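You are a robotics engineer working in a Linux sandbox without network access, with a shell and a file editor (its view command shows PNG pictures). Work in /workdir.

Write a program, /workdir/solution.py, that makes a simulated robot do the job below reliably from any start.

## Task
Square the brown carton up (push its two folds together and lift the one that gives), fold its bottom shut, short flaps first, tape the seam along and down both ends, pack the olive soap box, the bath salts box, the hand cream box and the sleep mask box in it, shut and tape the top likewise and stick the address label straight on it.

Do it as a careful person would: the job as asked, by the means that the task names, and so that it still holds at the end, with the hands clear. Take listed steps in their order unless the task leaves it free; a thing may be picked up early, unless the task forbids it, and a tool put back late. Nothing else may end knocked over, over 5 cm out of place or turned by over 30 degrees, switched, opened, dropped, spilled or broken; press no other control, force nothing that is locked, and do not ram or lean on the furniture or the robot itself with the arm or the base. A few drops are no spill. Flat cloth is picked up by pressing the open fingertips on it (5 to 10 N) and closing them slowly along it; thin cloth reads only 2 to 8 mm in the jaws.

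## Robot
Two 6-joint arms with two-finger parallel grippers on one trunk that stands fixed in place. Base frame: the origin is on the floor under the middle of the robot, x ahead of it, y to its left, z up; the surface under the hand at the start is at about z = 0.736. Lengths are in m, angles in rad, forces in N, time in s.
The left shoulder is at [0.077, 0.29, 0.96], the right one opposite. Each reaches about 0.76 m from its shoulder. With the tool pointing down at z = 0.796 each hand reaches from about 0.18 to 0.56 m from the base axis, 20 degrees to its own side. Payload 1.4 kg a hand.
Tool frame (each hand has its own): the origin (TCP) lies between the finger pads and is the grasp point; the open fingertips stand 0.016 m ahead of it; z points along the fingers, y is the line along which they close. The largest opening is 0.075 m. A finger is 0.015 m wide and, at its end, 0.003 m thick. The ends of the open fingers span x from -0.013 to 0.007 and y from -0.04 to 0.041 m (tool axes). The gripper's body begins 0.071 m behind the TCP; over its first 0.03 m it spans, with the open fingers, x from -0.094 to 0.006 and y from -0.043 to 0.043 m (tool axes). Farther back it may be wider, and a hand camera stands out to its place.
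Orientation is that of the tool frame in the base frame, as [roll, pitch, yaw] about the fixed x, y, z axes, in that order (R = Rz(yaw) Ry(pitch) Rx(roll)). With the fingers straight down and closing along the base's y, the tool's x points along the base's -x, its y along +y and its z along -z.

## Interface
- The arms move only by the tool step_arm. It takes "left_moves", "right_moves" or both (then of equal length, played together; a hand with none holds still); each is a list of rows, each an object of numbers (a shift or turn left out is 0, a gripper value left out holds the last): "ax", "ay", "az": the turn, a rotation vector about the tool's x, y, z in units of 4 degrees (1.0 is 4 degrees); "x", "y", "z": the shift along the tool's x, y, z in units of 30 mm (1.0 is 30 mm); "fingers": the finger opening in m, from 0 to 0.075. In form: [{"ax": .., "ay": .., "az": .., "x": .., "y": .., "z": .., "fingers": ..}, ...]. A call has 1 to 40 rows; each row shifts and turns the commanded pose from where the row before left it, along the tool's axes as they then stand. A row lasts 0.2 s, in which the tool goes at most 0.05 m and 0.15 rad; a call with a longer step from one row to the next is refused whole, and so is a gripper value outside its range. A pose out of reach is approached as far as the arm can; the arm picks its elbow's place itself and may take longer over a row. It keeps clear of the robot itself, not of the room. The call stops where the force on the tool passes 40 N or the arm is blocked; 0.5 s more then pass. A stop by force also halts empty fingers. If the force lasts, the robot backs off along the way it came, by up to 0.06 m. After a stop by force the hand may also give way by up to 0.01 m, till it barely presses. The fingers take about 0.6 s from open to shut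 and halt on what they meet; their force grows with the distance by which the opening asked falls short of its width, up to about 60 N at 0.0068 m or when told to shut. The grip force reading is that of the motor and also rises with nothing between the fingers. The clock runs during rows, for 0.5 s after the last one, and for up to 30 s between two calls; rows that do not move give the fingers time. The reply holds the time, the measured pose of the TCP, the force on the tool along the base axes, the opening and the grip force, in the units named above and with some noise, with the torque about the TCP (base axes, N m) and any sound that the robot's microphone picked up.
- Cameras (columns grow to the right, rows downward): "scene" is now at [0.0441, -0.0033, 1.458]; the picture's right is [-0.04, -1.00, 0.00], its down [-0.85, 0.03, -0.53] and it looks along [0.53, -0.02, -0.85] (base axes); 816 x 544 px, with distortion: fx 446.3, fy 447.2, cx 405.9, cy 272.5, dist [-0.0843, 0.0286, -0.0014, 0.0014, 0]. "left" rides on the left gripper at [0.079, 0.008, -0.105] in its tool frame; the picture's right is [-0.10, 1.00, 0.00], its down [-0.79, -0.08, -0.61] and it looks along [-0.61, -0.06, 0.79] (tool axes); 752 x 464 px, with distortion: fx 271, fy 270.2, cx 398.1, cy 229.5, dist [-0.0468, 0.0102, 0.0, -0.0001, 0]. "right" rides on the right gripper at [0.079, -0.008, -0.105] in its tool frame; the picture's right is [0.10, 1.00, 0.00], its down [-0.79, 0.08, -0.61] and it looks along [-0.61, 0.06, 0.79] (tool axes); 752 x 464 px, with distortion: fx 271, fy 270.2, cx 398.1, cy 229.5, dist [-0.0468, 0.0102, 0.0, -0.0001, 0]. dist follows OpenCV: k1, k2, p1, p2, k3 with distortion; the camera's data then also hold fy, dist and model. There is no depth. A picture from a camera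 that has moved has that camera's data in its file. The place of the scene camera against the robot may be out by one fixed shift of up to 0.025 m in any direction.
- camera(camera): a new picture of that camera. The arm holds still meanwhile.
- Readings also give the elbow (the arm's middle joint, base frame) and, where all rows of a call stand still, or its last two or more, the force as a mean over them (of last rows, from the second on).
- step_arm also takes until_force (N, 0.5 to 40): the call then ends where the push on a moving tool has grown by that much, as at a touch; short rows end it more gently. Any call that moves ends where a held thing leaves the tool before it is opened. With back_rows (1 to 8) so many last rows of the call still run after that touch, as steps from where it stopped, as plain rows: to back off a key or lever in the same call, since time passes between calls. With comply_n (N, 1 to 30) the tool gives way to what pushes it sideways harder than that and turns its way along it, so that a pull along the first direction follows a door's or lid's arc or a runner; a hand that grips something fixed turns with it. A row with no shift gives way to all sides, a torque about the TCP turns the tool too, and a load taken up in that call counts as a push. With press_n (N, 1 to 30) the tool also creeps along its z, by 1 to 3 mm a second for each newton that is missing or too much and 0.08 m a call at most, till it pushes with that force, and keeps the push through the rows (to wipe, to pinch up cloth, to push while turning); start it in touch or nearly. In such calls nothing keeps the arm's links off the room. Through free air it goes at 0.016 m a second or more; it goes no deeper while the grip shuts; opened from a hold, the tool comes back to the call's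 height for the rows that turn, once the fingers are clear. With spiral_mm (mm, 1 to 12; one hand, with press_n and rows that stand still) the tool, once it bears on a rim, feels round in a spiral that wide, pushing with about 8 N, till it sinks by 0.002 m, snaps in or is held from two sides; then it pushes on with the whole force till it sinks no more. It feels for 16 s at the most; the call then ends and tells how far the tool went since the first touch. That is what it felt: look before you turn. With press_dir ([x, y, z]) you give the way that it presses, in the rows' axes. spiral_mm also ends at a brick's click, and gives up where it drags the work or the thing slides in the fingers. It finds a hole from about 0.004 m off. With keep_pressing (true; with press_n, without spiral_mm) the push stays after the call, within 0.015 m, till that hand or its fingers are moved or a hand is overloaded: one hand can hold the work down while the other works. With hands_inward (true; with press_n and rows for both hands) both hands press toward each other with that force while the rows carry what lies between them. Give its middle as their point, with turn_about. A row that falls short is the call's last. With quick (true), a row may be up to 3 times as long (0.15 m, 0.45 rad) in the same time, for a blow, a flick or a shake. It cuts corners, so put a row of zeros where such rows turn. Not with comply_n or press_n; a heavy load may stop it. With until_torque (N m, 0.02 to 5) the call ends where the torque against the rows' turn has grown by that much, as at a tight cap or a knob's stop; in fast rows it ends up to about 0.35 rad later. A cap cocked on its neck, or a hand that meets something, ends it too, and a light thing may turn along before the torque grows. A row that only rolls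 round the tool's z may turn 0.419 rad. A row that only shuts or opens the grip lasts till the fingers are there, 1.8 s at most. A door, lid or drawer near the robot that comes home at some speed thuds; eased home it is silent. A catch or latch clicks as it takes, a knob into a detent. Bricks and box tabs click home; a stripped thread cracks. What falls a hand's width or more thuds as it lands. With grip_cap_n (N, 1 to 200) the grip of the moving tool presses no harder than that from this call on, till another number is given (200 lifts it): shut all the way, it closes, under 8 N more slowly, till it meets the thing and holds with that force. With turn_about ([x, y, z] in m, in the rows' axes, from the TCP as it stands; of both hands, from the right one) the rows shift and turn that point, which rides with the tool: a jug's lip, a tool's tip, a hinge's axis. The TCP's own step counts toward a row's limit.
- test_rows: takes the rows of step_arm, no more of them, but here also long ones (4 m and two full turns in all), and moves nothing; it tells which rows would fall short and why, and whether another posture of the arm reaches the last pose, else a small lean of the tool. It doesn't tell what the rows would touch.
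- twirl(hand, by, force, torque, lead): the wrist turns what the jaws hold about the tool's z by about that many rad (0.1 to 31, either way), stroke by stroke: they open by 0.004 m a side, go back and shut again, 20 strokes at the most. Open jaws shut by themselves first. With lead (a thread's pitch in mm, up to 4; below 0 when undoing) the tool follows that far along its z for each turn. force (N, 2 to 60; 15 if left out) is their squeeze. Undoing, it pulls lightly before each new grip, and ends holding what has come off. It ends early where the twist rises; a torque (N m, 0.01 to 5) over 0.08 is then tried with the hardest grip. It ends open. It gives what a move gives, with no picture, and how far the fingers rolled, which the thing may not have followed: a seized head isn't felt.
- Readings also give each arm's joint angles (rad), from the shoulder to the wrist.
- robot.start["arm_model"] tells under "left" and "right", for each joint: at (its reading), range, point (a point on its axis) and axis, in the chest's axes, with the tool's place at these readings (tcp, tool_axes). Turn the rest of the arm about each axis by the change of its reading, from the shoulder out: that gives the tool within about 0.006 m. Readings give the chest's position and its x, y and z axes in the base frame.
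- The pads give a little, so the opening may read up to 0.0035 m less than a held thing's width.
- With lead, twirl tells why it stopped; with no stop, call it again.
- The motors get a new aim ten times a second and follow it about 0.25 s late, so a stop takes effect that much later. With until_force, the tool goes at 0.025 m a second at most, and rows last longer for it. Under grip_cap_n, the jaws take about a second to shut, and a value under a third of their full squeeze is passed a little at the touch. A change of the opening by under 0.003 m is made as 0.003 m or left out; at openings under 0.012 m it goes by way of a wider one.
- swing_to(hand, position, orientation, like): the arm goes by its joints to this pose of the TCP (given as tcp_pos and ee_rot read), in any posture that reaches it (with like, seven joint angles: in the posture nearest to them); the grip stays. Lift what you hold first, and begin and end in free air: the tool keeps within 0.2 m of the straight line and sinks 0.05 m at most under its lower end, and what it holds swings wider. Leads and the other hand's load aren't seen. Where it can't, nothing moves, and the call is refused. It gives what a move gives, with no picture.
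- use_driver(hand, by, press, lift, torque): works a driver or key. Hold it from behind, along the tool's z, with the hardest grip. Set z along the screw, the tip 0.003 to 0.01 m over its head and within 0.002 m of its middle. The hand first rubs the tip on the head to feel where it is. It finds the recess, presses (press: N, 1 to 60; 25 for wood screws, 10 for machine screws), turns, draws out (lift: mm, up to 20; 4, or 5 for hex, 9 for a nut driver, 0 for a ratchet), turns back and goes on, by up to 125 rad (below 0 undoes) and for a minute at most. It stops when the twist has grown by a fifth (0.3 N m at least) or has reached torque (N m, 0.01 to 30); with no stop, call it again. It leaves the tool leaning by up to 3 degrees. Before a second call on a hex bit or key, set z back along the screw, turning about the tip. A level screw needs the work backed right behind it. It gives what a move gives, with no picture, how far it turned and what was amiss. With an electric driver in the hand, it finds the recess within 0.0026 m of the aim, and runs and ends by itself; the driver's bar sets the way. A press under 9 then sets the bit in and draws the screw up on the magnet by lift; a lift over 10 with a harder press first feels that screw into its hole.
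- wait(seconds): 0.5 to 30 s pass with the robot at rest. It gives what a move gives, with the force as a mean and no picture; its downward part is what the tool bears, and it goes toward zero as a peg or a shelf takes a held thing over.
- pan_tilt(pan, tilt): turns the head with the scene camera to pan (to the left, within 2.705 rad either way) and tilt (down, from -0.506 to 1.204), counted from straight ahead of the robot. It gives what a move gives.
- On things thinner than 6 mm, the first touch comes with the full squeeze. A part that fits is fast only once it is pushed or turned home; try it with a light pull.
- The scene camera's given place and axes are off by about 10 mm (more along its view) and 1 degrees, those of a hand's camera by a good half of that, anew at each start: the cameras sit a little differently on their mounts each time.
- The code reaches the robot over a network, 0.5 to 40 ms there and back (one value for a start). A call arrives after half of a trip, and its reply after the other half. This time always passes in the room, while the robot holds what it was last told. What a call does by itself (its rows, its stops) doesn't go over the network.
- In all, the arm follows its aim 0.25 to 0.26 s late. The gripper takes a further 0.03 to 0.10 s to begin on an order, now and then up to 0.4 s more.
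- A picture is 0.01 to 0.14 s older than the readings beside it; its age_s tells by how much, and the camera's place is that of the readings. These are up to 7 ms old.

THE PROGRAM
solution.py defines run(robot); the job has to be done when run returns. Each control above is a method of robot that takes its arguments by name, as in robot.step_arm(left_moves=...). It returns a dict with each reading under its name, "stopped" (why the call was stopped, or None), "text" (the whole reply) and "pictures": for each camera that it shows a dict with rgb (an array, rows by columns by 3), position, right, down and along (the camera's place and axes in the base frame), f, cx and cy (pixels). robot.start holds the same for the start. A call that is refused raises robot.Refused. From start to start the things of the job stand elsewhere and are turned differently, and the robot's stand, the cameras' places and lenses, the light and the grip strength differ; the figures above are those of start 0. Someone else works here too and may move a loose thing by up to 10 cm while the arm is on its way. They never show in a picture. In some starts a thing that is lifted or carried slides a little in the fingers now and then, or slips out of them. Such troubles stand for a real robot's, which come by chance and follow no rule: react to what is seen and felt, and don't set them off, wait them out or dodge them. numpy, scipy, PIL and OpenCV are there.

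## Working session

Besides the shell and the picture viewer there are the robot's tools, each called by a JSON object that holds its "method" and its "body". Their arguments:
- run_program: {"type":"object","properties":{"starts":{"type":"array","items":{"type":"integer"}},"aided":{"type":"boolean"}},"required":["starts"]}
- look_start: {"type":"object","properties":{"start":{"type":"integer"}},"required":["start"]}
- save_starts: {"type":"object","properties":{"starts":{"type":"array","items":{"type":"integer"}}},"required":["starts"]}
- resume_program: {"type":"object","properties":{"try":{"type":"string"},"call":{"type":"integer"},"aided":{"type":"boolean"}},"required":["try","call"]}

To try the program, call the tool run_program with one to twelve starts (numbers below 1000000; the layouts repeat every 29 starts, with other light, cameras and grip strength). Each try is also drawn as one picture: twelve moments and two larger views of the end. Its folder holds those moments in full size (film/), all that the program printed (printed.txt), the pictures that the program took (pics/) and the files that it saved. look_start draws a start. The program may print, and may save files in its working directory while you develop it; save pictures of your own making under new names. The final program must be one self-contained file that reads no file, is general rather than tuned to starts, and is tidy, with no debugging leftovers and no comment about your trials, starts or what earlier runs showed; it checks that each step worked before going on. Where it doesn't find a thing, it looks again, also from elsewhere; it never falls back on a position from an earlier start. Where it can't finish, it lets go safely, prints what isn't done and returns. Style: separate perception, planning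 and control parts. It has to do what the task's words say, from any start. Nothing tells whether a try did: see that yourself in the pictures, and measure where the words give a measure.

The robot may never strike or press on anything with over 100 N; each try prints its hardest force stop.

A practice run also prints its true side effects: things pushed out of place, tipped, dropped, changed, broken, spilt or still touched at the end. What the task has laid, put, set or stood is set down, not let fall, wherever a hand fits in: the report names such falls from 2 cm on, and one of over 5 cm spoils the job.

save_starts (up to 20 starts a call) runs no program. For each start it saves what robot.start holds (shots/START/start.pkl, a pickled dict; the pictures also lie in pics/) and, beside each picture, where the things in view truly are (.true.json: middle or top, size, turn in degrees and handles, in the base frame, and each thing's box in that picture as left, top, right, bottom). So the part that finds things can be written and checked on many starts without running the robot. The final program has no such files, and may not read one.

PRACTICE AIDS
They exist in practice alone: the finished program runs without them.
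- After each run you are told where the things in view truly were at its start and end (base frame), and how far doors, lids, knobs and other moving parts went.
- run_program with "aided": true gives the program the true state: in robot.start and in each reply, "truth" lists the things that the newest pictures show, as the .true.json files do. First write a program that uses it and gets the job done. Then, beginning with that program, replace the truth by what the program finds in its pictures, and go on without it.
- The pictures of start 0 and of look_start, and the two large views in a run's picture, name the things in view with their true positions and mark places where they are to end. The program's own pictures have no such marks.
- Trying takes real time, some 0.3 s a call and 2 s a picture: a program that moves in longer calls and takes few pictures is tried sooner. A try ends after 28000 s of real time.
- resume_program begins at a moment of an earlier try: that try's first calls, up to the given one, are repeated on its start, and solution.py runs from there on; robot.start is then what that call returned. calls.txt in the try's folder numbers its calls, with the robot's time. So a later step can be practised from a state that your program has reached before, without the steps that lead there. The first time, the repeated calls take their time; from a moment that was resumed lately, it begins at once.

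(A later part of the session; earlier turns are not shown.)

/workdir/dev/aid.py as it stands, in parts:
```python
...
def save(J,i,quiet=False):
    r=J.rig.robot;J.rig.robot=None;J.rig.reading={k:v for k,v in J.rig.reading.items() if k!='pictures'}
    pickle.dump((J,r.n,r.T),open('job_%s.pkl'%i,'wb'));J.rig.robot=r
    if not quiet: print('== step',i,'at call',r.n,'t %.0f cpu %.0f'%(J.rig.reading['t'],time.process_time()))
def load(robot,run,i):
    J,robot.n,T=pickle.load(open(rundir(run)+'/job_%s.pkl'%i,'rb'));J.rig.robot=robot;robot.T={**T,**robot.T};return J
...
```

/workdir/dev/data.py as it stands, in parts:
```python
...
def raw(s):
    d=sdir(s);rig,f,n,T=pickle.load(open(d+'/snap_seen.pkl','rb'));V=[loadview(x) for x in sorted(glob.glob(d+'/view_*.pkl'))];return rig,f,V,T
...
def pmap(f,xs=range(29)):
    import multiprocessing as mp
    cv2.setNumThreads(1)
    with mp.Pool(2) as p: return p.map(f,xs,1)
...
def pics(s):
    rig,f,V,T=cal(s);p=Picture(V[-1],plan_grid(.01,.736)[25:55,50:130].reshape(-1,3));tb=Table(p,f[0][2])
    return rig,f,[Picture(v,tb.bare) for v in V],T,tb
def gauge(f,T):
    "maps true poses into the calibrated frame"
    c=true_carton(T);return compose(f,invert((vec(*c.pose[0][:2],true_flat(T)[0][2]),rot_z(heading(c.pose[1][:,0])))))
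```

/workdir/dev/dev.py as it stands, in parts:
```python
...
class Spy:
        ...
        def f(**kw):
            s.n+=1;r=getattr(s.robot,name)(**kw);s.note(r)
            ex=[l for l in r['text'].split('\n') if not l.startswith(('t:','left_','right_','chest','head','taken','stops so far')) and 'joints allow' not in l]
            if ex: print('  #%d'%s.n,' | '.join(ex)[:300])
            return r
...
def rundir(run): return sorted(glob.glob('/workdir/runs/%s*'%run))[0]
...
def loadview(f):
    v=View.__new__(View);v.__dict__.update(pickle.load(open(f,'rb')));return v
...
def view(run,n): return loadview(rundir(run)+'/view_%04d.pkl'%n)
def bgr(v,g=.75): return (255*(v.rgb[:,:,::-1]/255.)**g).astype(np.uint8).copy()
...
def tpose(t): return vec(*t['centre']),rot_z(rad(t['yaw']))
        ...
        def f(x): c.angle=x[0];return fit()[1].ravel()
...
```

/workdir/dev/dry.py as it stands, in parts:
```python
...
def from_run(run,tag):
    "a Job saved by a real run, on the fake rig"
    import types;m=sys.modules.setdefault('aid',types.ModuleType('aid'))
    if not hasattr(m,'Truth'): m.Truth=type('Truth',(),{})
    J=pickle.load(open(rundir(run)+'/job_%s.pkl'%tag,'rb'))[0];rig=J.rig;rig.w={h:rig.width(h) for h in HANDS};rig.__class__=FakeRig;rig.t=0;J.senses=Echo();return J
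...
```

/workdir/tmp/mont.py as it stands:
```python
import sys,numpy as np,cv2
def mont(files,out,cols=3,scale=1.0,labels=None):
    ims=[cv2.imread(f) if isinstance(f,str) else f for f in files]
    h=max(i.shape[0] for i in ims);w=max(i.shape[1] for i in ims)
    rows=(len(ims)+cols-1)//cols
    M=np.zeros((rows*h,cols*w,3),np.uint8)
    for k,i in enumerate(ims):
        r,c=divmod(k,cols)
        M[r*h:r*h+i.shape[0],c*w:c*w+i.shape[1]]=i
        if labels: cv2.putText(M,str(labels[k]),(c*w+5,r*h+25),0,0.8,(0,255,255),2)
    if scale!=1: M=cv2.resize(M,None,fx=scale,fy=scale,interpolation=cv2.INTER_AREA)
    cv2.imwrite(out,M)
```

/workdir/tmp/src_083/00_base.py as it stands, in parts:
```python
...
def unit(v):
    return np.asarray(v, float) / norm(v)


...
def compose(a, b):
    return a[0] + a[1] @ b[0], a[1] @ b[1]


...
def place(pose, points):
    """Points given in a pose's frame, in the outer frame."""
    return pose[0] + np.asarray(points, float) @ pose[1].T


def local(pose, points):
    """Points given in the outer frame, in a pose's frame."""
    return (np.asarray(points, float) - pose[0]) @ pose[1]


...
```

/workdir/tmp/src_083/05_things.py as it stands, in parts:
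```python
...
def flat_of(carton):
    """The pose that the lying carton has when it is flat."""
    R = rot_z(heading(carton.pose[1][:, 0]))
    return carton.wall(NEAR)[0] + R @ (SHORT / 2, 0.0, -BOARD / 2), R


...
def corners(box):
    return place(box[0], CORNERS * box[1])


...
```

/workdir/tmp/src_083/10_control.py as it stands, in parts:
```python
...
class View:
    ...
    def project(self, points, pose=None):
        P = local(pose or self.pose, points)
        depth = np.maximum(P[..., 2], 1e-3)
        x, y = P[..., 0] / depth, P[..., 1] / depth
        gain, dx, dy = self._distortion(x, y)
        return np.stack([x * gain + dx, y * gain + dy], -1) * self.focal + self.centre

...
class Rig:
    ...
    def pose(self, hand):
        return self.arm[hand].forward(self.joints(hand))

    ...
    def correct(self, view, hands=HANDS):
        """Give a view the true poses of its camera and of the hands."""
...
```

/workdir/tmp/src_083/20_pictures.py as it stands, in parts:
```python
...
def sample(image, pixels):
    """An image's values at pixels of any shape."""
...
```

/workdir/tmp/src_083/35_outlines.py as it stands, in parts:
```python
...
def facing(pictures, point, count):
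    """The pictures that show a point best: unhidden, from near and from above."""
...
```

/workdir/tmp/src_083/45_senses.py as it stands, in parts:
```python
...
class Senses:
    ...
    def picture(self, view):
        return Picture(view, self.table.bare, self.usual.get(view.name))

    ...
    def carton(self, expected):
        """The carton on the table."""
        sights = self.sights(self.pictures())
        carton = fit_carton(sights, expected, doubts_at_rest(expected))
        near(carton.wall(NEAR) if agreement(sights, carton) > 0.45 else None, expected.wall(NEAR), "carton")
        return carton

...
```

View /workdir/tmp/m0.png

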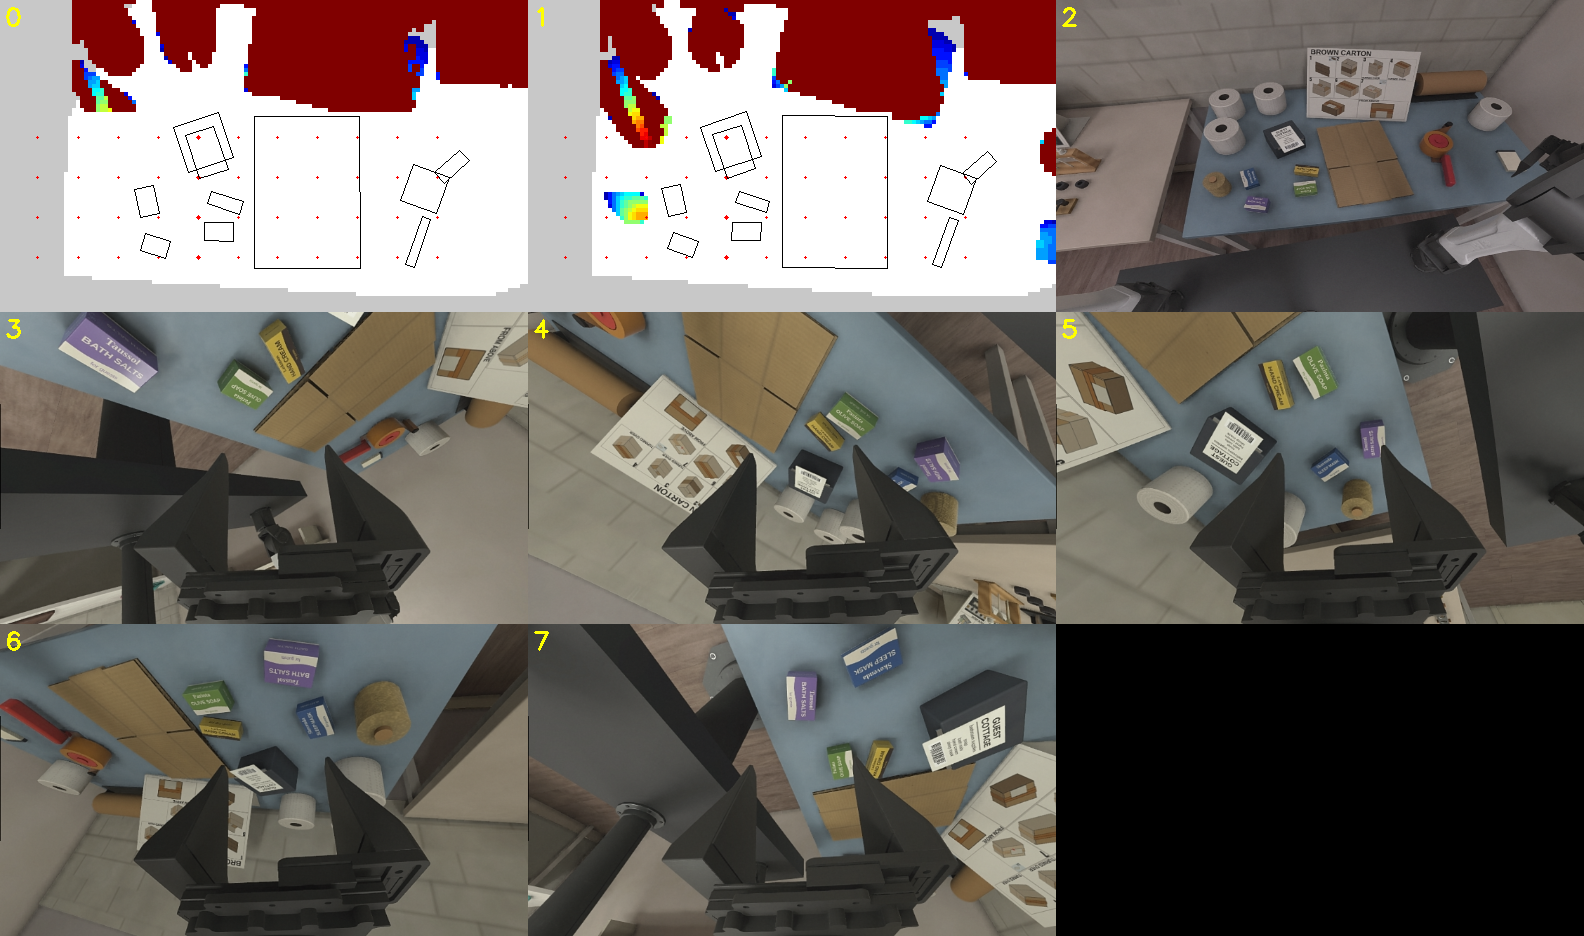

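```bash
cd /workdir && rm tmp/m0.png; cat > tmp/a1.py <<'E'
import sys;sys.path.insert(0,'/workdir/dev')
from dev import *
d=rundir('084_start33')
ims=[]
def crop(n,P,r,z):
    v=loadview(d+'/view_%04d.pkl'%n);x,y=v.project(np.array(P)).astype(int);im=bgr(v)[max(y-r,0):y+r,max(x-r,0):x+r]
    if v.name!='scene': im=im[::-1,::-1]
    ims.append(cv2.resize(im,(400,400),interpolation=cv2.INTER_CUBIC))
ns=sorted(int(f[-8:-4]) for f in glob.glob(d+'/view_*.pkl'))
for n in (697,698,719,720): crop(n,(.43,-.19,.8),70,3)
best=[]
for n in ns:
    v=loadview(d+'/view_%04d.pkl'%n)
    if 'leaflet' in v.truth:
        c=np.array(v.truth['leaflet']['centre'])-(0.02,0,.05);p=v.project(c)
        if 60<p[0]<690 and 40<p[1]<260: best.append((norm(v.pose[0]-c)/v.focal[0],n,c))
best.sort(key=lambda t:t[0]);print([(round(b[0]*1000,2),b[1]) for b in best[:8]])
for b in best[:2]: crop(b[1],b[2],int(.19/b[0]),2)
mont(ims,'/workdir/tmp/m0.png',3,1,list(range(len(ims))))
E
python3 tmp/a1.py
```

```text
[(np.float64(2.25), 658), (np.float64(2.29), 654), (np.float64(2.61), 647), (np.float64(2.61), 653), (np.float64(2.61), 703), (np.float64(2.61), 754), (np.float64(2.61), 736), (np.float64(2.61), 657)]
```

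View /workdir/tmp/m0.png

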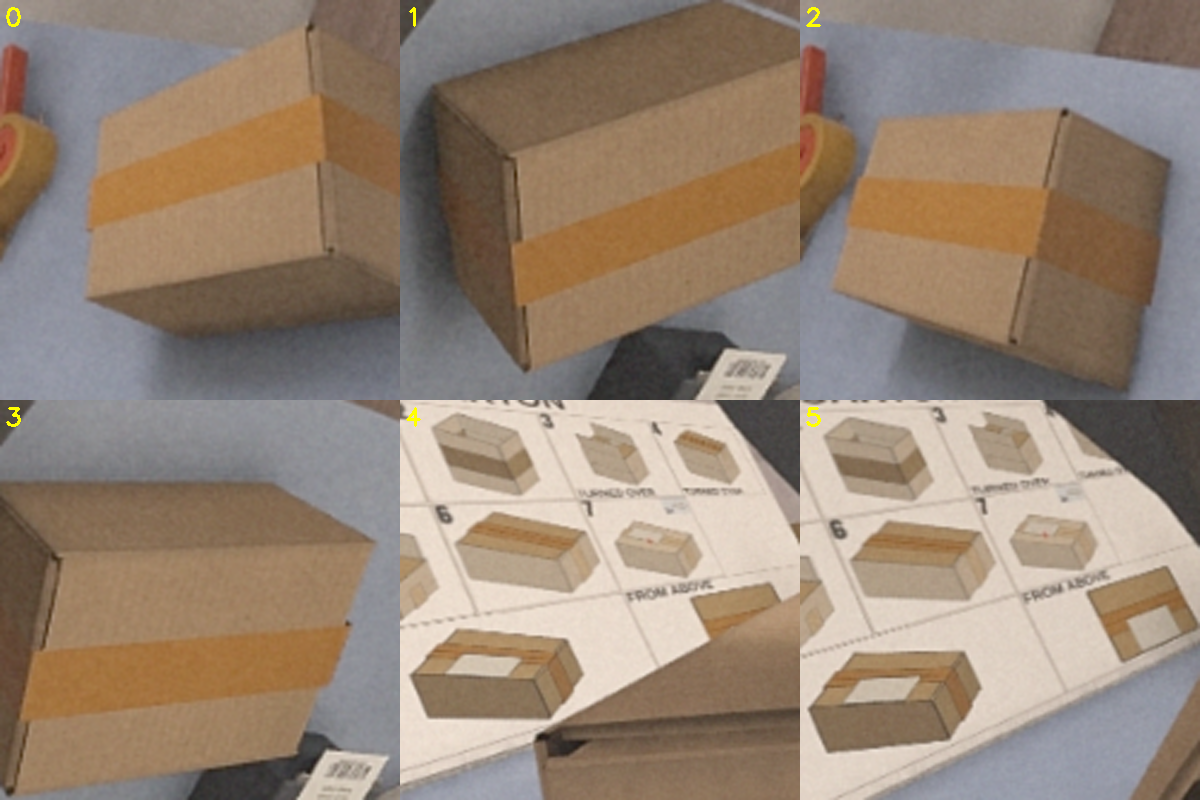

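```bash
cd /workdir && rm -f tmp/m0.png; cat > tmp/a2.py <<'E'
import sys;sys.path.insert(0,'/workdir/dev')
from dev import *
import json
best=[]
for f in sorted(glob.glob('/workdir/runs/0[01]*/pics/*.json')):
    if 'true' in f: continue
    j=json.load(open(f))
    try: p=np.array(j['position']);a=np.array(j['along'])
    except Exception: continue
    c=np.array([.84,-.22,.87]);r=c-p
    if unit(r)@a>.8: best.append((norm(r)/j.get('f',j.get('fx')),f))
best.sort();print([(round(b*1000,2),f[14:]) for b,f in best[:8]])
E
python3 tmp/a2.py; ls tmp/*.png | head -30
```

```text
[(np.float64(1.95), '019_start14/pics/080_right.json'), (np.float64(2.91), '019_start14/pics/070_scene.json'), (np.float64(2.91), '019_start14/pics/073_scene.json'), (np.float64(2.91), '019_start14/pics/078_scene.json'), (np.float64(2.91), '019_start14/pics/082_scene.json'), (np.float64(2.91), '019_start14/pics/064_scene.json')]
tmp/m1.png
```

```bash
cd /workdir && ls runs | tr '\n' ' ' | cut -c1-600; cat > tmp/a2.py <<'E'
import sys;sys.path.insert(0,'/workdir/dev')
from dev import *
best=[]
for f in sorted(glob.glob('/workdir/runs/0[68]*/view_*.pkl')):
    if int(f[-8:-4])>55 and '084' not in f: continue
    v=loadview(f)
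    if v.name!='scene' and 'leaflet' in v.truth:
        c=np.array(v.truth['leaflet']['centre']);p=v.project(c)
        if 100<p[0]<650 and 60<p[1]<260: best.append((local(v.pose,c)[2]/v.focal[0],f,c))
best.sort(key=lambda t:t[0]);print([(round(b[0]*1000,2),b[1][14:]) for b in best[:6]])
ims=[]
for b,f,c in best[:4]:
    v=loadview(f);x,y=v.project(c).astype(int);r=int(.17/b);im=bgr(v)[max(y-r,0):y+r,max(x-r,0):x+r][::-1,::-1];ims.append(cv2.resize(im,(520,520),interpolation=cv2.INTER_CUBIC))
mont(ims,'/workdir/tmp/m0.png',2,1,list(range(len(ims))))
E
time python3 tmp/a2.py
```

```text
003_start0 004_start0 005_start0 006_start0 007_start0 007_start7 008_start14 009_start14 010_start14 011_start14 012_start14 013_start14 014_start14 015_start14 016_start14 017_start14 018_start14 019_start14 020_start14 021_start14 022_start14 023_start14 024_start14 025_start14 026_start14 027_start14 028_start14 029_start14 030_start14 031_start14 032_start14 033_start14 034_start14 035_start14 036_start14 037_start14 038_start14 039_start14 040_start14 041_start14 042_start14 043_start14 044_start14 045_start14 046_start14 047_start14 048_start14 049_start14 050_start14 051_start14 052_st
[(np.float64(1.79), '084_start31/view_0225.pkl'), (np.float64(1.85), '084_start35/view_0297.pkl'), (np.float64(1.91), '084_start33/view_0658.pkl'), (np.float64(1.94), '084_start33/view_0654.pkl')]
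real	0m6.048s
user	0m0.766s
sys	0m1.259s
```

View /workdir/tmp/m0.png

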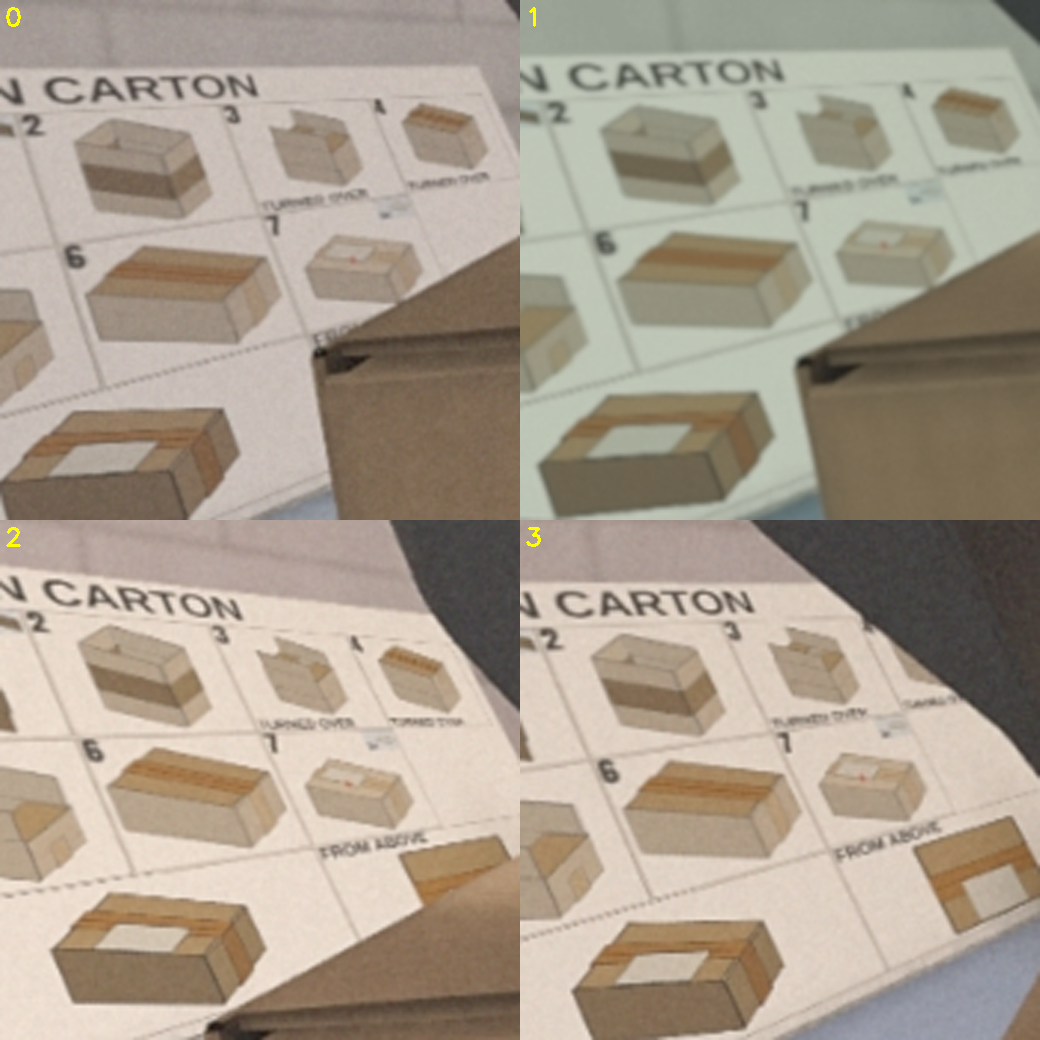

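```bash
cd /workdir && rm -f tmp/m0.png; grep -h "heard" runs/080*/printed.txt runs/081_start20/log.txt | tr -d '\n' | cut -c1-900; echo; cat > tmp/a3.py <<'E'
import sys;sys.path.insert(0,'/workdir/dev')
from dry import *
d=rundir('084_start33');ims=[]
for tag,ns in (('c698',(697,698)),('c720',(719,720)),('c750',(749,750)),('c350',(349,350))):
    J=from_run('084_start33',tag)
    for n in ns:
        v=loadview(d+'/view_%04d.pkl'%n);Rig.correct(J.rig,v);s=-1 if v.name=='left' else 1
        zz,yy=np.mgrid[.07:-.07:-.0005,-.06:.06:.0005];P=place(J.carton.pose,np.dstack([0*yy+s*END,yy,zz]));px=v.project(P).astype(np.float32)
        im=cv2.remap(bgr(v),px[...,0],px[...,1],cv2.INTER_CUBIC).astype(float);m=np.median(im[60:220],(0,1));ims.append(np.clip((im-m)*4+128,0,255).astype(np.uint8))
mont(ims,'/workdir/tmp/m0.png',4,1,list(range(len(ims))))
E
python3 tmp/a3.py
```

```text
  #614 heard: rip  #615 heard: snap, rip  #619 heard: rip  #620 heard: rip  #623 heard: rip, rip  #624 heard: rip, rip  #625 heard: rip  #627 heard: rip  #631 heard: rip  #633 heard: rip, snap, rip  #634 heard: rip, snap  #300 heard: rip  #304 heard: rip  #305 heard: rip  #309 heard: rip, rip  #310 heard: rip  #311 heard: rip  #313 heard: rip  #315 heard: rip  #317 heard: rip  #319 heard: rip  #320 heard: snap  #705 heard: rip  #706 heard: snap, rip  #710 heard: rip  #711 heard: rip  #716 heard: rip, rip  #717 heard: rip  #718 heard: rip, rip  #720 heard: rip  #724 heard: rip  #726 heard: rip, snap, rip  #727 heard: snap
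```

View /workdir/tmp/m0.png

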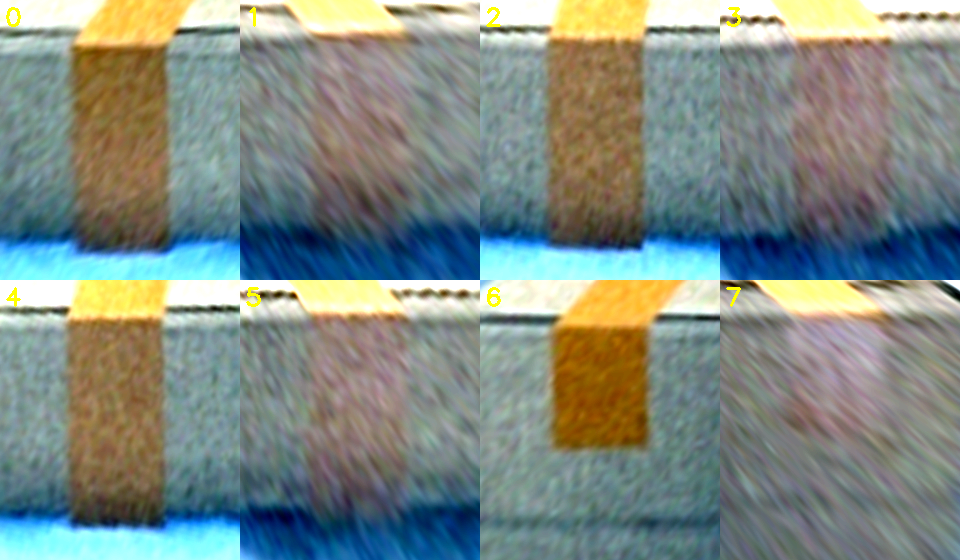

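```bash
cd /workdir; sed -n 1,112p src/35_outlines.py; sed -n 1,75p src/20_pictures.py
```

```text
# ======================================================================================
# Perception: the goods, the tape gun and the label, by their outlines
# ======================================================================================

def covered(view, image, parts):
    """The sum of an image over the outline of some convex parts, given by their corners."""
    outlines = [np.clip(view.project(part), -500, 1500) for part in parts]
    pixels = np.vstack(outlines)
    (x0, y0), (x1, y1) = np.maximum(pixels.min(0), 0).astype(int), np.maximum(pixels.max(0) + 2, 0).astype(int)
    window = image[y0:y1, x0:x1]
    mask = np.zeros(window.shape, np.uint8)
    for outline in outlines if mask.size else ():
        cv2.fillConvexPoly(mask, cv2.convexHull(np.int32(8 * (outline - (x0, y0)) + 0.5)), 1, shift=3)
    return float(np.vdot(window, mask))


def facing(pictures, point, count):
    """The pictures that show a point best: unhidden, from near and from above."""
    def worth(picture):
        view, away = picture.view, picture.view.pose[0] - point
        shown = sample(picture.open, view.project(point + 0.03 * CORNERS)).mean()
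        return (shown * max(unit(away)[2], 0.2)) ** 2 * view.focal[0] / max(norm(away), 0.3)

    return sorted((picture for picture in pictures if worth(picture) > 0), key=worth, reverse=True)[:count]


def fit_outline(shape, sights, starts, spread, prior=0.01):
    """The numbers at which the parts shape(numbers) cover the most evidence, and the mean evidence under them.

    A sight is a picture, its evidence from -1 to 1, and the indices of the parts that this is about."""
    def sums(x, images):
        parts = shape(x)
        return vec(*(covered(picture.view, image, [parts[k] for k in which]) for (picture, _, which), image in zip(sights, images)))

    evidence, shown = [picture.open * image for picture, image, _ in sights], [picture.open for picture, _, _ in sights]
    areas = sums(starts[0], shown) + 200
    weights = 1 / np.sqrt(areas) / np.sqrt(areas).sum()

    def cover(x):
        return 0.001 / prior * weights @ sums(x, evidence)

    x, _ = max((search(cover, start, spread, np.inf, 15 + 4 * len(start), 1) for start in starts), key=lambda fits: fits[1])
    return x, weights @ sums(x, evidence) / (weights @ (sums(x, shown) + 50))


def plan_view(pictures, mask, grid):
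    """The mean of a mask over the pictures that show each point of a grid."""
    total, count = np.zeros((2,) + grid.shape[:-1], np.float32)
    for picture in pictures:
        pixels = picture.view.project(grid)
        total += sample(mask(picture) * picture.open, pixels)
        count += sample(picture.open, pixels)
    return total / (count + 0.15 * len(pictures))


def peak(grid, scores):
    return grid[np.unravel_index(scores.argmax(), scores.shape)]


def find_goods(name, pictures, table, known=None, tumbled=False):
    """One of the boxes as it lies on the table: pose, with x along its length, and half sizes; or None.

    A box that is `known` has kept its size and, unless it may have `tumbled`, the face that it lies on."""
    grid = plan_grid(0.005, table.height + 0.025)
    votes = plan_view(pictures, lambda picture: picture.print_of(name), grid) * (table.inset(grid) > -0.02)
    votes = cv2.GaussianBlur(votes, (0, 0), 3) - cv2.GaussianBlur(votes, (0, 0), 12)
    votes -= cv2.dilate(plan_view(pictures, Picture.red, grid), np.ones((19, 19)))
    middle = peak(grid, votes if known is None else votes / (1 + (norm(grid - known[0][0], axis=-1) / 0.2) ** 2))
    sights = []
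    for picture in facing(pictures, middle, 6):
        foreign = [picture.print_of(other) for other in GOODS if other != name] + [picture.dark()] + [picture.board()] * (name != GOODS[2])
        table_top = cv2.morphologyEx(picture.table(), cv2.MORPH_OPEN, np.ones((5, 5)))
        sights.append((picture, np.maximum(0.4 - 0.6 * np.max(foreign, 0) - 1.2 * table_top, 2 * picture.print_of(name) - 1), [0]))
    if not sights or votes.max() < 0.08:
        return None

    half, floor = (vec(0.038, 0.022, 0.016), table.height) if known is None else (known[1], known[0][0][2] - known[1][2])

    def box(x):
        return (vec(x[0], x[1], floor + x[5]), rot_z(x[2])), np.abs(x[3:])

    starts = [(*middle[:2], yaw, *np.roll(half, face)) for face in range(3 if tumbled else 1) for yaw in rad([0, 60, 120])]
    x, quality = fit_outline(lambda x: [corners(box(x))], sights, starts, (0.012, 0.012, 0.5, *[0.004 if known is None else 0.0] * 3))
    if x[4] > x[3]:
        x[2:5] = x[2] + SQUARE, x[4], x[3]
    if known is not None and known[0][1][:, 0] @ rot_z(x[2])[:, 0] < 0:
        x[2] += np.pi
    return box(x) if quality > 0.3 else None


def gun_sights(pictures, pose):
    """The evidence for the tape gun near a pose: for its handle with its roll, and for its handle with its hub."""
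    sights = []
    for picture in facing(pictures, pose[0], 4):
        red, orange, table = picture.red(), picture.orange(), picture.table()
        hub = local(pose, picture.view.pose[0])[2] > 0.04
        sights += [(picture, 1.4 * np.maximum(red, orange) - 0.6 * table - 0.4, [0, 1]), (picture, 1.7 * red - 0.3 * table - 0.7, [0, 2][:1 + hub])]
    return sights


def find_gun(pictures, table):
    """The pose of the tape gun as it lies on the table, or None."""
    grid = plan_grid(0.005, table.height + 2 * GUN_HEIGHT)
    red, orange = (plan_view(pictures, mask, grid) * (table.inset(grid) > -0.1) for mask in (Picture.red, Picture.orange))
    hub = peak(grid, cv2.GaussianBlur(red, (0, 0), 4) * cv2.GaussianBlur(orange, (0, 0), 9))
    yaw = max(rad(np.arange(0, 360, 4)), key=lambda yaw: sample(red, (place(
        (hub, rot_z(yaw)), HANDLE[0][0] - ROLL + np.outer(np.linspace(-0.06, 0.06, 20), X)) - grid[0, 0])[:, 1::-1] / 0.005).sum())

    def pose(x):
        return vec(x[0], x[1], table.height + GUN_HEIGHT) - rot_z(x[2]) @ ROLL, rot_z(x[2])


# ======================================================================================
# Perception: colours, the table and what stands on it
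# ======================================================================================

def sample(image, pixels):
    """An image's values at pixels of any shape."""
    flat = np.clip(np.reshape(pixels, (-1, 2)), -10, 1e4).astype(np.float32)
    padded = np.zeros((len(flat) // 256 * 256 + 256, 2), np.float32)
    padded[:len(flat)] = flat
    values = cv2.remap(image, padded.reshape(-1, 256, 2), None, cv2.INTER_LINEAR, borderValue=0)
    return values.reshape((-1,) + image.shape[2:])[:len(flat)].reshape(np.shape(pixels)[:-1] + image.shape[2:])


def log_colours(view, blur=0.7):
    return np.log(cv2.GaussianBlur(view.rgb.astype(np.float32), (0, 0), blur) + 6)


def shades(view, blur=0.9):
    """Brightness, warmth and greenness of each pixel, on a log scale, so that a colour cast only shifts them."""
    return log_colours(view, blur) @ np.float32([(1 / 3, 1, -0.5), (1 / 3, 0, 1), (1 / 3, -1, -0.5)])


def likeness(colours, colour, hue=0.09, light=0.35):
    """1 where log colours are like a colour, falling to 0; differences in brightness count less."""
    difference = colours - np.float32(colour)
    brightness = difference.mean(-1)
    tint = norm(difference - brightness[..., None], axis=-1)
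    return np.exp(-0.5 * ((tint / hue) ** 2 + (brightness / light) ** 2)).astype(np.float32)


def within(values, low, high, soft):
    """1 between two bounds and 0 outside, with slopes that wide."""
    return np.clip(np.minimum(values - low, high - values) / soft + 0.5, 0, 1).astype(np.float32)


def coarse_rays(view):
    """The rays through every fourth pixel of a picture."""
    rows, columns = view.rgb.shape[:2]
    rays = view.rays(np.stack(np.meshgrid(np.arange(1.5, columns, 4), np.arange(1.5, rows, 4)), -1))
    return rays / norm(rays, axis=-1, keepdims=True)


def unhidden(view):
    """1 where a picture shows the room and not the arms."""
    rays = coarse_rays(view)
    mask = np.ones(rays.shape[:2], np.float32)
    for hand, (centres, radii) in view.balls.items():
        first = len(hand_balls(0)) if hand == view.name else 0
        to = centres[first:] - view.pose[0]
        mask *= (rays @ to.T < np.sqrt(np.maximum(np.sum(to ** 2, 1) - (radii[first:] + 0.006) ** 2, 0))).all(-1)
    mask = cv2.resize(mask, view.rgb.shape[1::-1], interpolation=cv2.INTER_NEAREST)
    if view.name != "scene":
        pose, width = view.hands[view.name], view.widths[view.name]
        body = [(x, y, z) for x in (-0.09, 0.004) for y in (-0.05, 0.05) for z in (-0.09, -0.066)]
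        parts = [body] + [[(x, s * (width / 2 + y), z) for x, y, z in (
            (0.012, -0.005, 0.022), (0.012, 0.011, 0.022), (0.0, 0.042, -0.06), (0.0, -0.005, -0.07),
            (-0.08, -0.005, -0.07), (-0.015, -0.005, 0.016))] for s in (-1, 1)]
        for part in parts:
            corners = np.clip(view.project(place(pose, part)), -2000, 2000).astype(np.int32)
            cv2.fillConvexPoly(mask, cv2.convexHull(corners), 0)
    mask[:3] = mask[-3:] = mask[:, :3] = mask[:, -3:] = 0
    return mask


def plan_grid(pitch, height):
    """Points of a level grid over all that the arms reach."""
    x, y = np.meshgrid(np.arange(0.1, 1.0, pitch), np.arange(-1.0, 0.7, pitch), indexing="ij")
    return np.stack([x, y, np.full_like(x, height)], -1)


def coolest_common(values):
    """Of some shades, the coolest that is common: that of the table top."""
    bins = np.arange(-1.5, 1.5, 0.02)
```

```bash
cd /workdir && rm -f tmp/m0.png; cat > tmp/a4.py <<'E'
import sys;sys.path.insert(0,'/workdir/dev')
from dry import *
ims=[]
for run,tag,ns in (('084_start31','c421',(426,427)),('084_start35','c470',(473,474))):
    J=from_run(run,tag);d=rundir(run);S=pickle.load(open(d+'/sense_%04d.pkl'%ns[-1],'rb'))
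    for n in ns:
        v=loadview(d+'/view_%04d.pkl'%n);Rig.correct(J.rig,v);x,y=v.project(S['true'][0]).astype(int);r=60 if v.name=='scene' else 130
        im=bgr(v).copy()
        cv2.polylines(im,[cv2.convexHull(v.project(corners((S['expected'],S['details'][1]))).astype(np.int32))],True,(0,0,255))
        ims.append(cv2.resize(im[max(y-r,0):y+r,max(x-r,0):x+r],(330,330),interpolation=cv2.INTER_CUBIC))
mont(ims,'/workdir/tmp/m0.png',4,1,list(range(len(ims))))
E
python3 tmp/a4.py
```

```text
(no output)
```

View /workdir/tmp/m0.png

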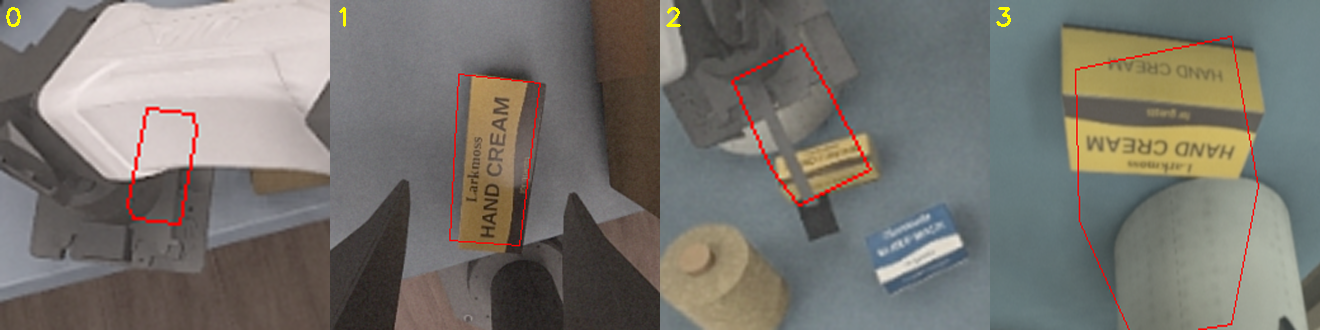

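```bash
cd /workdir && sed -n 75,167p src/20_pictures.py; cat dev/data.py; cat > tmp/a5.py <<'E'
import sys;sys.path.insert(0,'/workdir/dev')
from dry import *
from data import raw
for n in GOODS:
    S=np.array([raw(s)[3][n]['size'] for s in range(0,29)]+[pickle.load(open(rundir('083_start%d'%s)+'/job_1.pkl','rb'))[2][n]['size'] for s in range(29,39) if from_run('083_start%d'%s,1)])*1000
    print(n,S.min(0),S.max(0),S.mean(0).round(1))
E
python3 tmp/a5.py
```

```text
    bins = np.arange(-1.5, 1.5, 0.02)
    counts = ndimage.gaussian_filter1d(np.histogram(values[:, 1], bins)[0].astype(float), 2)
    peaks = (counts == ndimage.maximum_filter1d(counts, 5)) & (counts > 0.25 * counts.max())
    return np.median(values[np.abs(values[:, 1] - bins[peaks.argmax()]) < 0.1], 0)


class Picture:
    """A view with its shades counted from that of the table, which shows at some of the points `bare`, much as `usual`."""

    def __init__(self, view, bare, usual=None):
        self.view, self.open, plain = view, unhidden(view), shades(view)
        pixels = view.project(bare)
        values = sample(plain, pixels)[sample(self.open, pixels) > 0.99]
        values = values if usual is None else values[(np.abs(values - usual) < (0.3, 0.07, 0.04)).all(1)]
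        self.base = coolest_common(values) if len(values) > 40 else np.zeros(3) if usual is None else usual
        self.light, self.warm, self.green = np.moveaxis(plain - np.float32(self.base), -1, 0).copy()

    def table(self):
        return within(self.warm + 0.08 * self.light, -0.075, 0.07, 0.04) * within(self.green, -0.055, 0.055, 0.04) * within(self.light, -0.7, 0.33, 0.1)

    def board(self):
        return within(self.warm, 0.42, 2.0, 0.2) * within(self.green, -0.15, 0.25, 0.1)

    def white(self):
        return within(self.warm, 0.1, 0.4, 0.05) * within(self.green, -0.09, 0.09, 0.04) * within(self.light, 0.1, 3.0, 0.2)

    def dark(self):
        return within(self.warm, 0.05, 0.25, 0.04) * within(self.green, -0.09, 0.09, 0.04) * within(self.light, -3.0, -0.3, 0.15)

    def red(self):
        return within(self.warm, 0.5, 4.0, 0.2) * within(self.green, -2.0, -0.15, 0.1)

    def orange(self):
        return within(self.warm, 0.88, 4.0, 0.15) * within(self.green, -0.15, 2.0, 0.1)

    def print_of(self, name):
        """1 where the main colour of one of the goods shows."""
        warm, green = self.warm, self.green
        margins = ((green - 0.12, green - 0.33 * warm - 0.02),
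                   (-0.11 - green, 0.3 - warm, -green + 0.5 * warm - 0.05),
                   (warm - 0.6, 0.3 * (green + 0.1 * self.light - 0.13), 0.33 * warm - green),
                   (-0.1 - warm, green - 0.5 * warm + 0.03))[GOODS.index(name)]
        return within(np.min(margins, 0), 0.0, 9.0, 0.03)


class Table:
    """The table top's height and outline, and the room that is taken by whatever stands on it."""

    CELL, LEVELS = 0.01, 30

    def __init__(self, picture, height):
        self.height, self.cells = height, plan_grid(self.CELL, height)
        seen = sample(picture.table() * picture.open, picture.view.project(self.cells)) > 0.5
        labels, _ = ndimage.label(ndimage.binary_opening(seen, np.ones((3, 3))))
        sizes = np.bincount(labels.ravel(), minlength=2)
        sizes[0] = 0
        top = (sizes > max(150, sizes.max() / 8))[labels]
        if not top.any():
            raise Unfinished("the table is not in sight")
        self.bare = self.cells[top]
        self.outline = ConvexHull(self.bare[:, :2]).equations
        self.carve([picture])

    def inset(self, points):
        """How far inside the table's outline points are."""
        return -(np.asarray(points)[..., :2] @ self.outline[:, :2].T + self.outline[:, 2]).max(-1)

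    def carve(self, pictures, known=()):
        """Find the room taken by things other than the known boxes.

        Wherever a camera sees through to the table or to a low known thing nothing is, and nothing floats above that."""
        behind = np.maximum.accumulate(self.inset(self.cells) > 0.03, 0)
        for pose, half in known:
            behind &= (np.abs(local(pose, self.cells)) - half)[..., :2].max(-1) > 0.015
        points = self.cells[behind][:, None] + np.outer(np.arange(self.LEVELS) + 0.8, self.CELL * UP)
        empty = np.zeros(points.shape[:2], bool)
        for picture in pictures:
            clear, low = np.float32(picture.table() > 0.5), 0 * picture.open
            for pose, half in known:
                if half[2] < 0.025 and local(picture.view.pose, corners((pose, half)))[:, 2].min() > 0.03:
                    cv2.fillConvexPoly(low, cv2.convexHull(np.int32(picture.view.project(corners((pose, half + 0.006))))), 1)
            pixels = picture.view.project(points)
            empty |= sample(cv2.erode(clear * picture.open, np.ones((5, 5))), pixels) > 0.5
            empty[:, 7:] |= sample(cv2.erode((clear + low) * picture.open, np.ones((5, 5))), pixels[:, 7:]) > 0.5
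        self.heights = np.zeros(behind.shape, int)
        self.heights[behind] = np.minimum.accumulate(~empty, 1).sum(1)
        self.heights = ndimage.grey_opening(self.heights, (2, 2))
        air = np.arange(self.LEVELS + 12) >= self.heights[..., None]
        self.distances = (ndimage.distance_transform_edt(air) - ndimage.distance_transform_edt(~air) - air) * self.CELL

    def clearance(self, points):
        """How far points are from the unknown things."""
        return ndimage.map_coordinates(self.distances, ((points - self.cells[0, 0]) / self.CELL - 0.8 * UP).T, order=1, mode="nearest")
from dev import *
def sdir(s): return os.path.dirname(sorted(glob.glob('/workdir/runs/0[56][901]_start%d/snap_seen.pkl'%s))[-1])
def raw(s):
    d=sdir(s);rig,f,n,T=pickle.load(open(d+'/snap_seen.pkl','rb'));V=[loadview(x) for x in sorted(glob.glob(d+'/view_*.pkl'))];return rig,f,V,T
def cal(s):
    "calibrated rig, flat pose, views, truth"
    rig,f,V,T=raw(s);rig.arm,rig.mount,f=pickle.load(open('/workdir/tmp/cal%d.pkl'%s,'rb'))
    for v in V: rig.correct(v)
    for h in HANDS: rig.aim[h]=rig.pose(h)
    return rig,f,V,T
def pmap(f,xs=range(29)):
    import multiprocessing as mp
    cv2.setNumThreads(1)
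    with mp.Pool(2) as p: return p.map(f,xs,1)
CORN=np.array(list(itertools.product((-1,1),repeat=3)),float)
def pics(s):
    rig,f,V,T=cal(s);p=Picture(V[-1],plan_grid(.01,.736)[25:55,50:130].reshape(-1,3));tb=Table(p,f[0][2])
    return rig,f,[Picture(v,tb.bare) for v in V],T,tb
def gauge(f,T):
    "maps true poses into the calibrated frame"
    c=true_carton(T);return compose(f,invert((vec(*c.pose[0][:2],true_flat(T)[0][2]),rot_z(heading(c.pose[1][:,0])))))
olive soap box [70. 45. 28.] [81. 52. 32.] [74.6 47.7 29.8]
bath salts box [65. 42. 37.] [76. 49. 43.] [69.7 44.7 39.8]
hand cream box [79. 32. 28.] [92. 37. 32.] [84.5 33.8 29.8]
sleep mask box [70. 46. 24.] [81. 54. 28.] [74.6 49.7 25.8]
```

```bash
cd /workdir && cat > dev/bx.py <<'E'
"test set for the goods finder: surveys and box senses of runs"
from dry import *
import warnings;warnings.simplefilter('ignore')
def realjob(d,tag=None):
    import types;m=sys.modules.setdefault('aid',types.ModuleType('aid'))
    if not hasattr(m,'Truth') or not issubclass(m.Truth,Senses): m.Truth=type('Truth',(Senses,),{})
    f=d+'/job_%s.pkl'%tag if tag else sorted(glob.glob(d+'/job_*.pkl'))[0]
    return pickle.load(open(f,'rb'))
def pictures(d,J,a,b):
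    V=[loadview(f) for f in sorted(glob.glob(d+'/view_*.pkl')) if a<=int(f[-8:-4])<=b]
    for v in V: Rig.correct(J.rig,v)
    return [J.senses.picture(v) for v in V]
def truebox(J,t):
    p=compose(J.senses.G,tpose(t));return p,np.array(t['size'])/2
def surveys(pat='08[3-9]'): return [os.path.dirname(f) for f in sorted(glob.glob('/workdir/runs/%s*/job_1.pkl'%pat))]
def senses(pat='0[78]*',kind='box'):
    return [f for f in sorted(glob.glob('/workdir/runs/%s/sense_*.pkl'%pat)) if pickle.load(open(f,'rb'))['sense']==kind and glob.glob(os.path.dirname(f)+'/job_*.pkl') and glob.glob(os.path.dirname(f)+'/view_*.pkl')]
E
cat > tmp/a6.py <<'E'
import sys;sys.path.insert(0,'/workdir/dev')
from bx import *
def one(d):
    J,n,T=realjob(d,1);P=pictures(d,J,0,n);b=truebox(J,T[GOODS[2]]);o=[]
    if '084_start31' in d: P=pictures(d,J,427,427);b=truebox(J,P[0].view.truth[GOODS[2]])
    g=np.stack(np.meshgrid(np.linspace(-.85,.85,30),np.linspace(-.8,.8,12),[1]),-1).reshape(-1,3)
    for p in facing(P,b[0][0],2):
        c=sample(np.dstack([p.light,p.warm,p.green]),p.view.project(place(b[0],g*b[1])));c=c[c[:,1]>np.percentile(c[:,1],60)];o.append(np.median(c,0))
    f=flat_of(J.carton);p=facing(P,f[0],1)[0];c=sample(np.dstack([p.light,p.warm,p.green,p.open]),p.view.project(place(f,g*FLAT_HALF)));c=np.median(c[c[:,3]>.9],0)[:3]
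    return '%s cream %s board %s'%(d[14:],' '.join(str(np.round(x,2)) for x in o),np.round(c,2))
print('\n'.join(pmap(one,surveys('083')+surveys('084_start31'))))
E
python3 tmp/a6.py; grep -n "def search" -A22 src/00_base.py
```

```text
083_start29 cream [0.07 0.94 0.25] [0.02 0.88 0.23] board [-0.15  0.62  0.02]
083_start30 cream [0.23 1.   0.26] [0.25 0.91 0.22] board [-0.04  0.78  0.04]
083_start31 cream [0.04 0.79 0.19] [0.05 0.79 0.18] board [-0.33  0.61  0.04]
083_start32 cream [0.22 1.   0.22] [0.24 0.95 0.21] board [-0.09  0.74  0.06]
083_start33 cream [-0.02  1.15  0.33] [0.03 1.1  0.3 ] board [-0.18  0.65  0.05]
083_start34 cream [-0.03  1.05  0.23] [-0.03  1.05  0.23] board [-0.25  0.72  0.1 ]
083_start35 cream [0.33 1.04 0.17] [0.16 1.02 0.16] board [0.05 0.65 0.04]
083_start36 cream [0.14 0.96 0.16] [0.14 0.97 0.16] board [0.02 0.7  0.02]
083_start37 cream [0.09 1.18 0.3 ] [0.13 1.15 0.28] board [-0.04  0.6  -0.  ]
083_start38 cream [0.02 1.05 0.3 ] [0.11 1.06 0.31] board [-0.18  0.65  0.08]
084_start31 cream [-0.58  0.89  0.17] board [-1.01  0.63  0.04]
132:def search(ease, start, spread, enough=0.012, rounds=40, tries=3):
133-    """Numbers near `start` for which ease(numbers) is as large as can be, up to `enough`; and that ease.
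134-
135-    An evolution strategy that learns its spread, begun anew and wider if it ends short."""
136-    start, spread = np.array(start, float), np.array(spread, float)
137-    count, rng = len(start), np.random.default_rng(0)
138-    weights = unit(np.log(count + 4.5) - np.log(np.arange(1, count + 5))) ** 2
139-
140-    def rated(z):
141-        value = ease(start + z * spread)
142-        return min(value, enough) - 0.001 * z @ z / count, value, z
143-
144-    best = rated(np.zeros(count))
145-    for attempt in range(tries):
146-        middle, covariance = rng.normal(0, attempt / 2, count), np.eye(count) * (1 + attempt)
147-        for done in range(rounds):
148-            if best[1] >= enough and (done > 5 or not best[2].any()):
149-                break
150-            brood = sorted(map(rated, rng.multivariate_normal(middle, covariance, 2 * len(weights))), key=lambda r: -r[0])
151-            best = max(best, brood[0], key=lambda r: r[0])
152-            steps = np.array([z for _, _, z in brood[:len(weights)]]) - middle
153-            middle, covariance = middle + weights @ steps, 0.8 * covariance + 0.2 * (steps.T * weights) @ steps
154-        if best[1] > enough / 3:
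```

```bash
cd /workdir && cat > tmp/a6.py <<'E'
import sys;sys.path.insert(0,'/workdir/dev')
from bx import *
from data import pics,gauge
def one(s):
    if isinstance(s,str): J,n,T=realjob(s,1);P=pictures(s,J,0,n);G=J.senses.G;f=flat_of(J.carton)
    else: rig,f,P,T,tb=pics(s);G=gauge(f,T)
    g=np.stack(np.meshgrid(np.linspace(-.85,.85,30),np.linspace(-.8,.8,12),[0]),-1).reshape(-1,3);o=[]
    def col(pose,half,k):
        for p in facing(P,pose[0],4):
            c=sample(np.dstack([p.light,p.warm,p.green,p.open]),p.view.project(place(pose,g*half)));c=c[(c[:,3]>.9)&(c[:,2]>-.1)]
            if len(c)>200: o.append((k,*np.median(c[c[:,1]>np.percentile(c[:,1],50)],0)[:3]))
    col(compose(G,tpose(T[GOODS[2]])),np.array(T[GOODS[2]]['size'])/2,0);col(f,FLAT_HALF,1)
    if 'twine spool' in T: col(compose(G,tpose(T['twine spool'])),vec(.02,.02,0),2)
    col(compose(compose(G,tpose(T['red tape gun'])),(ROLL,np.eye(3))),vec(.05,.05,0),3)
    return o
A=np.array(sum(pmap(one,surveys('083')+list(range(29))),[]));np.save('/workdir/tmp/cols.npy',A)
im=np.full((420,1260,3),255,np.uint8)
for k,l,w,g in A:
    for i,(x,y) in enumerate((((w-.3)/1.3,(g+.1)/.5),((l+1)/1.5,(g+.1)/.5),((w-.3)/1.3,(l+1)/1.5))): cv2.circle(im,(int(i*420+x*400),int(410-y*400)),2,[(0,180,220),(200,0,0),(0,160,0),(0,0,255)][int(k)],-1)
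for i in range(3): cv2.rectangle(im,(i*420,10),(i*420+400,410),0)
cv2.imwrite('/workdir/tmp/m0.png',im)
for k in range(4): print(k,np.round(np.percentile(A[A[:,0]==k,1:],(3,50,97),0).T,2).tolist())
E
rm -f tmp/m0.png;python3 tmp/a6.py
```

```text
0 [[-0.21, 0.07, 0.31], [0.73, 0.95, 1.18], [0.12, 0.23, 0.31]]
1 [[-0.38, -0.16, 0.06], [0.6, 0.68, 0.78], [-0.0, 0.05, 0.11]]
2 [[-0.56, -0.18, 0.08], [0.56, 0.66, 0.78], [0.03, 0.09, 0.14]]
3 [[-0.58, -0.42, -0.15], [1.03, 1.23, 1.42], [0.05, 0.17, 0.23]]
```

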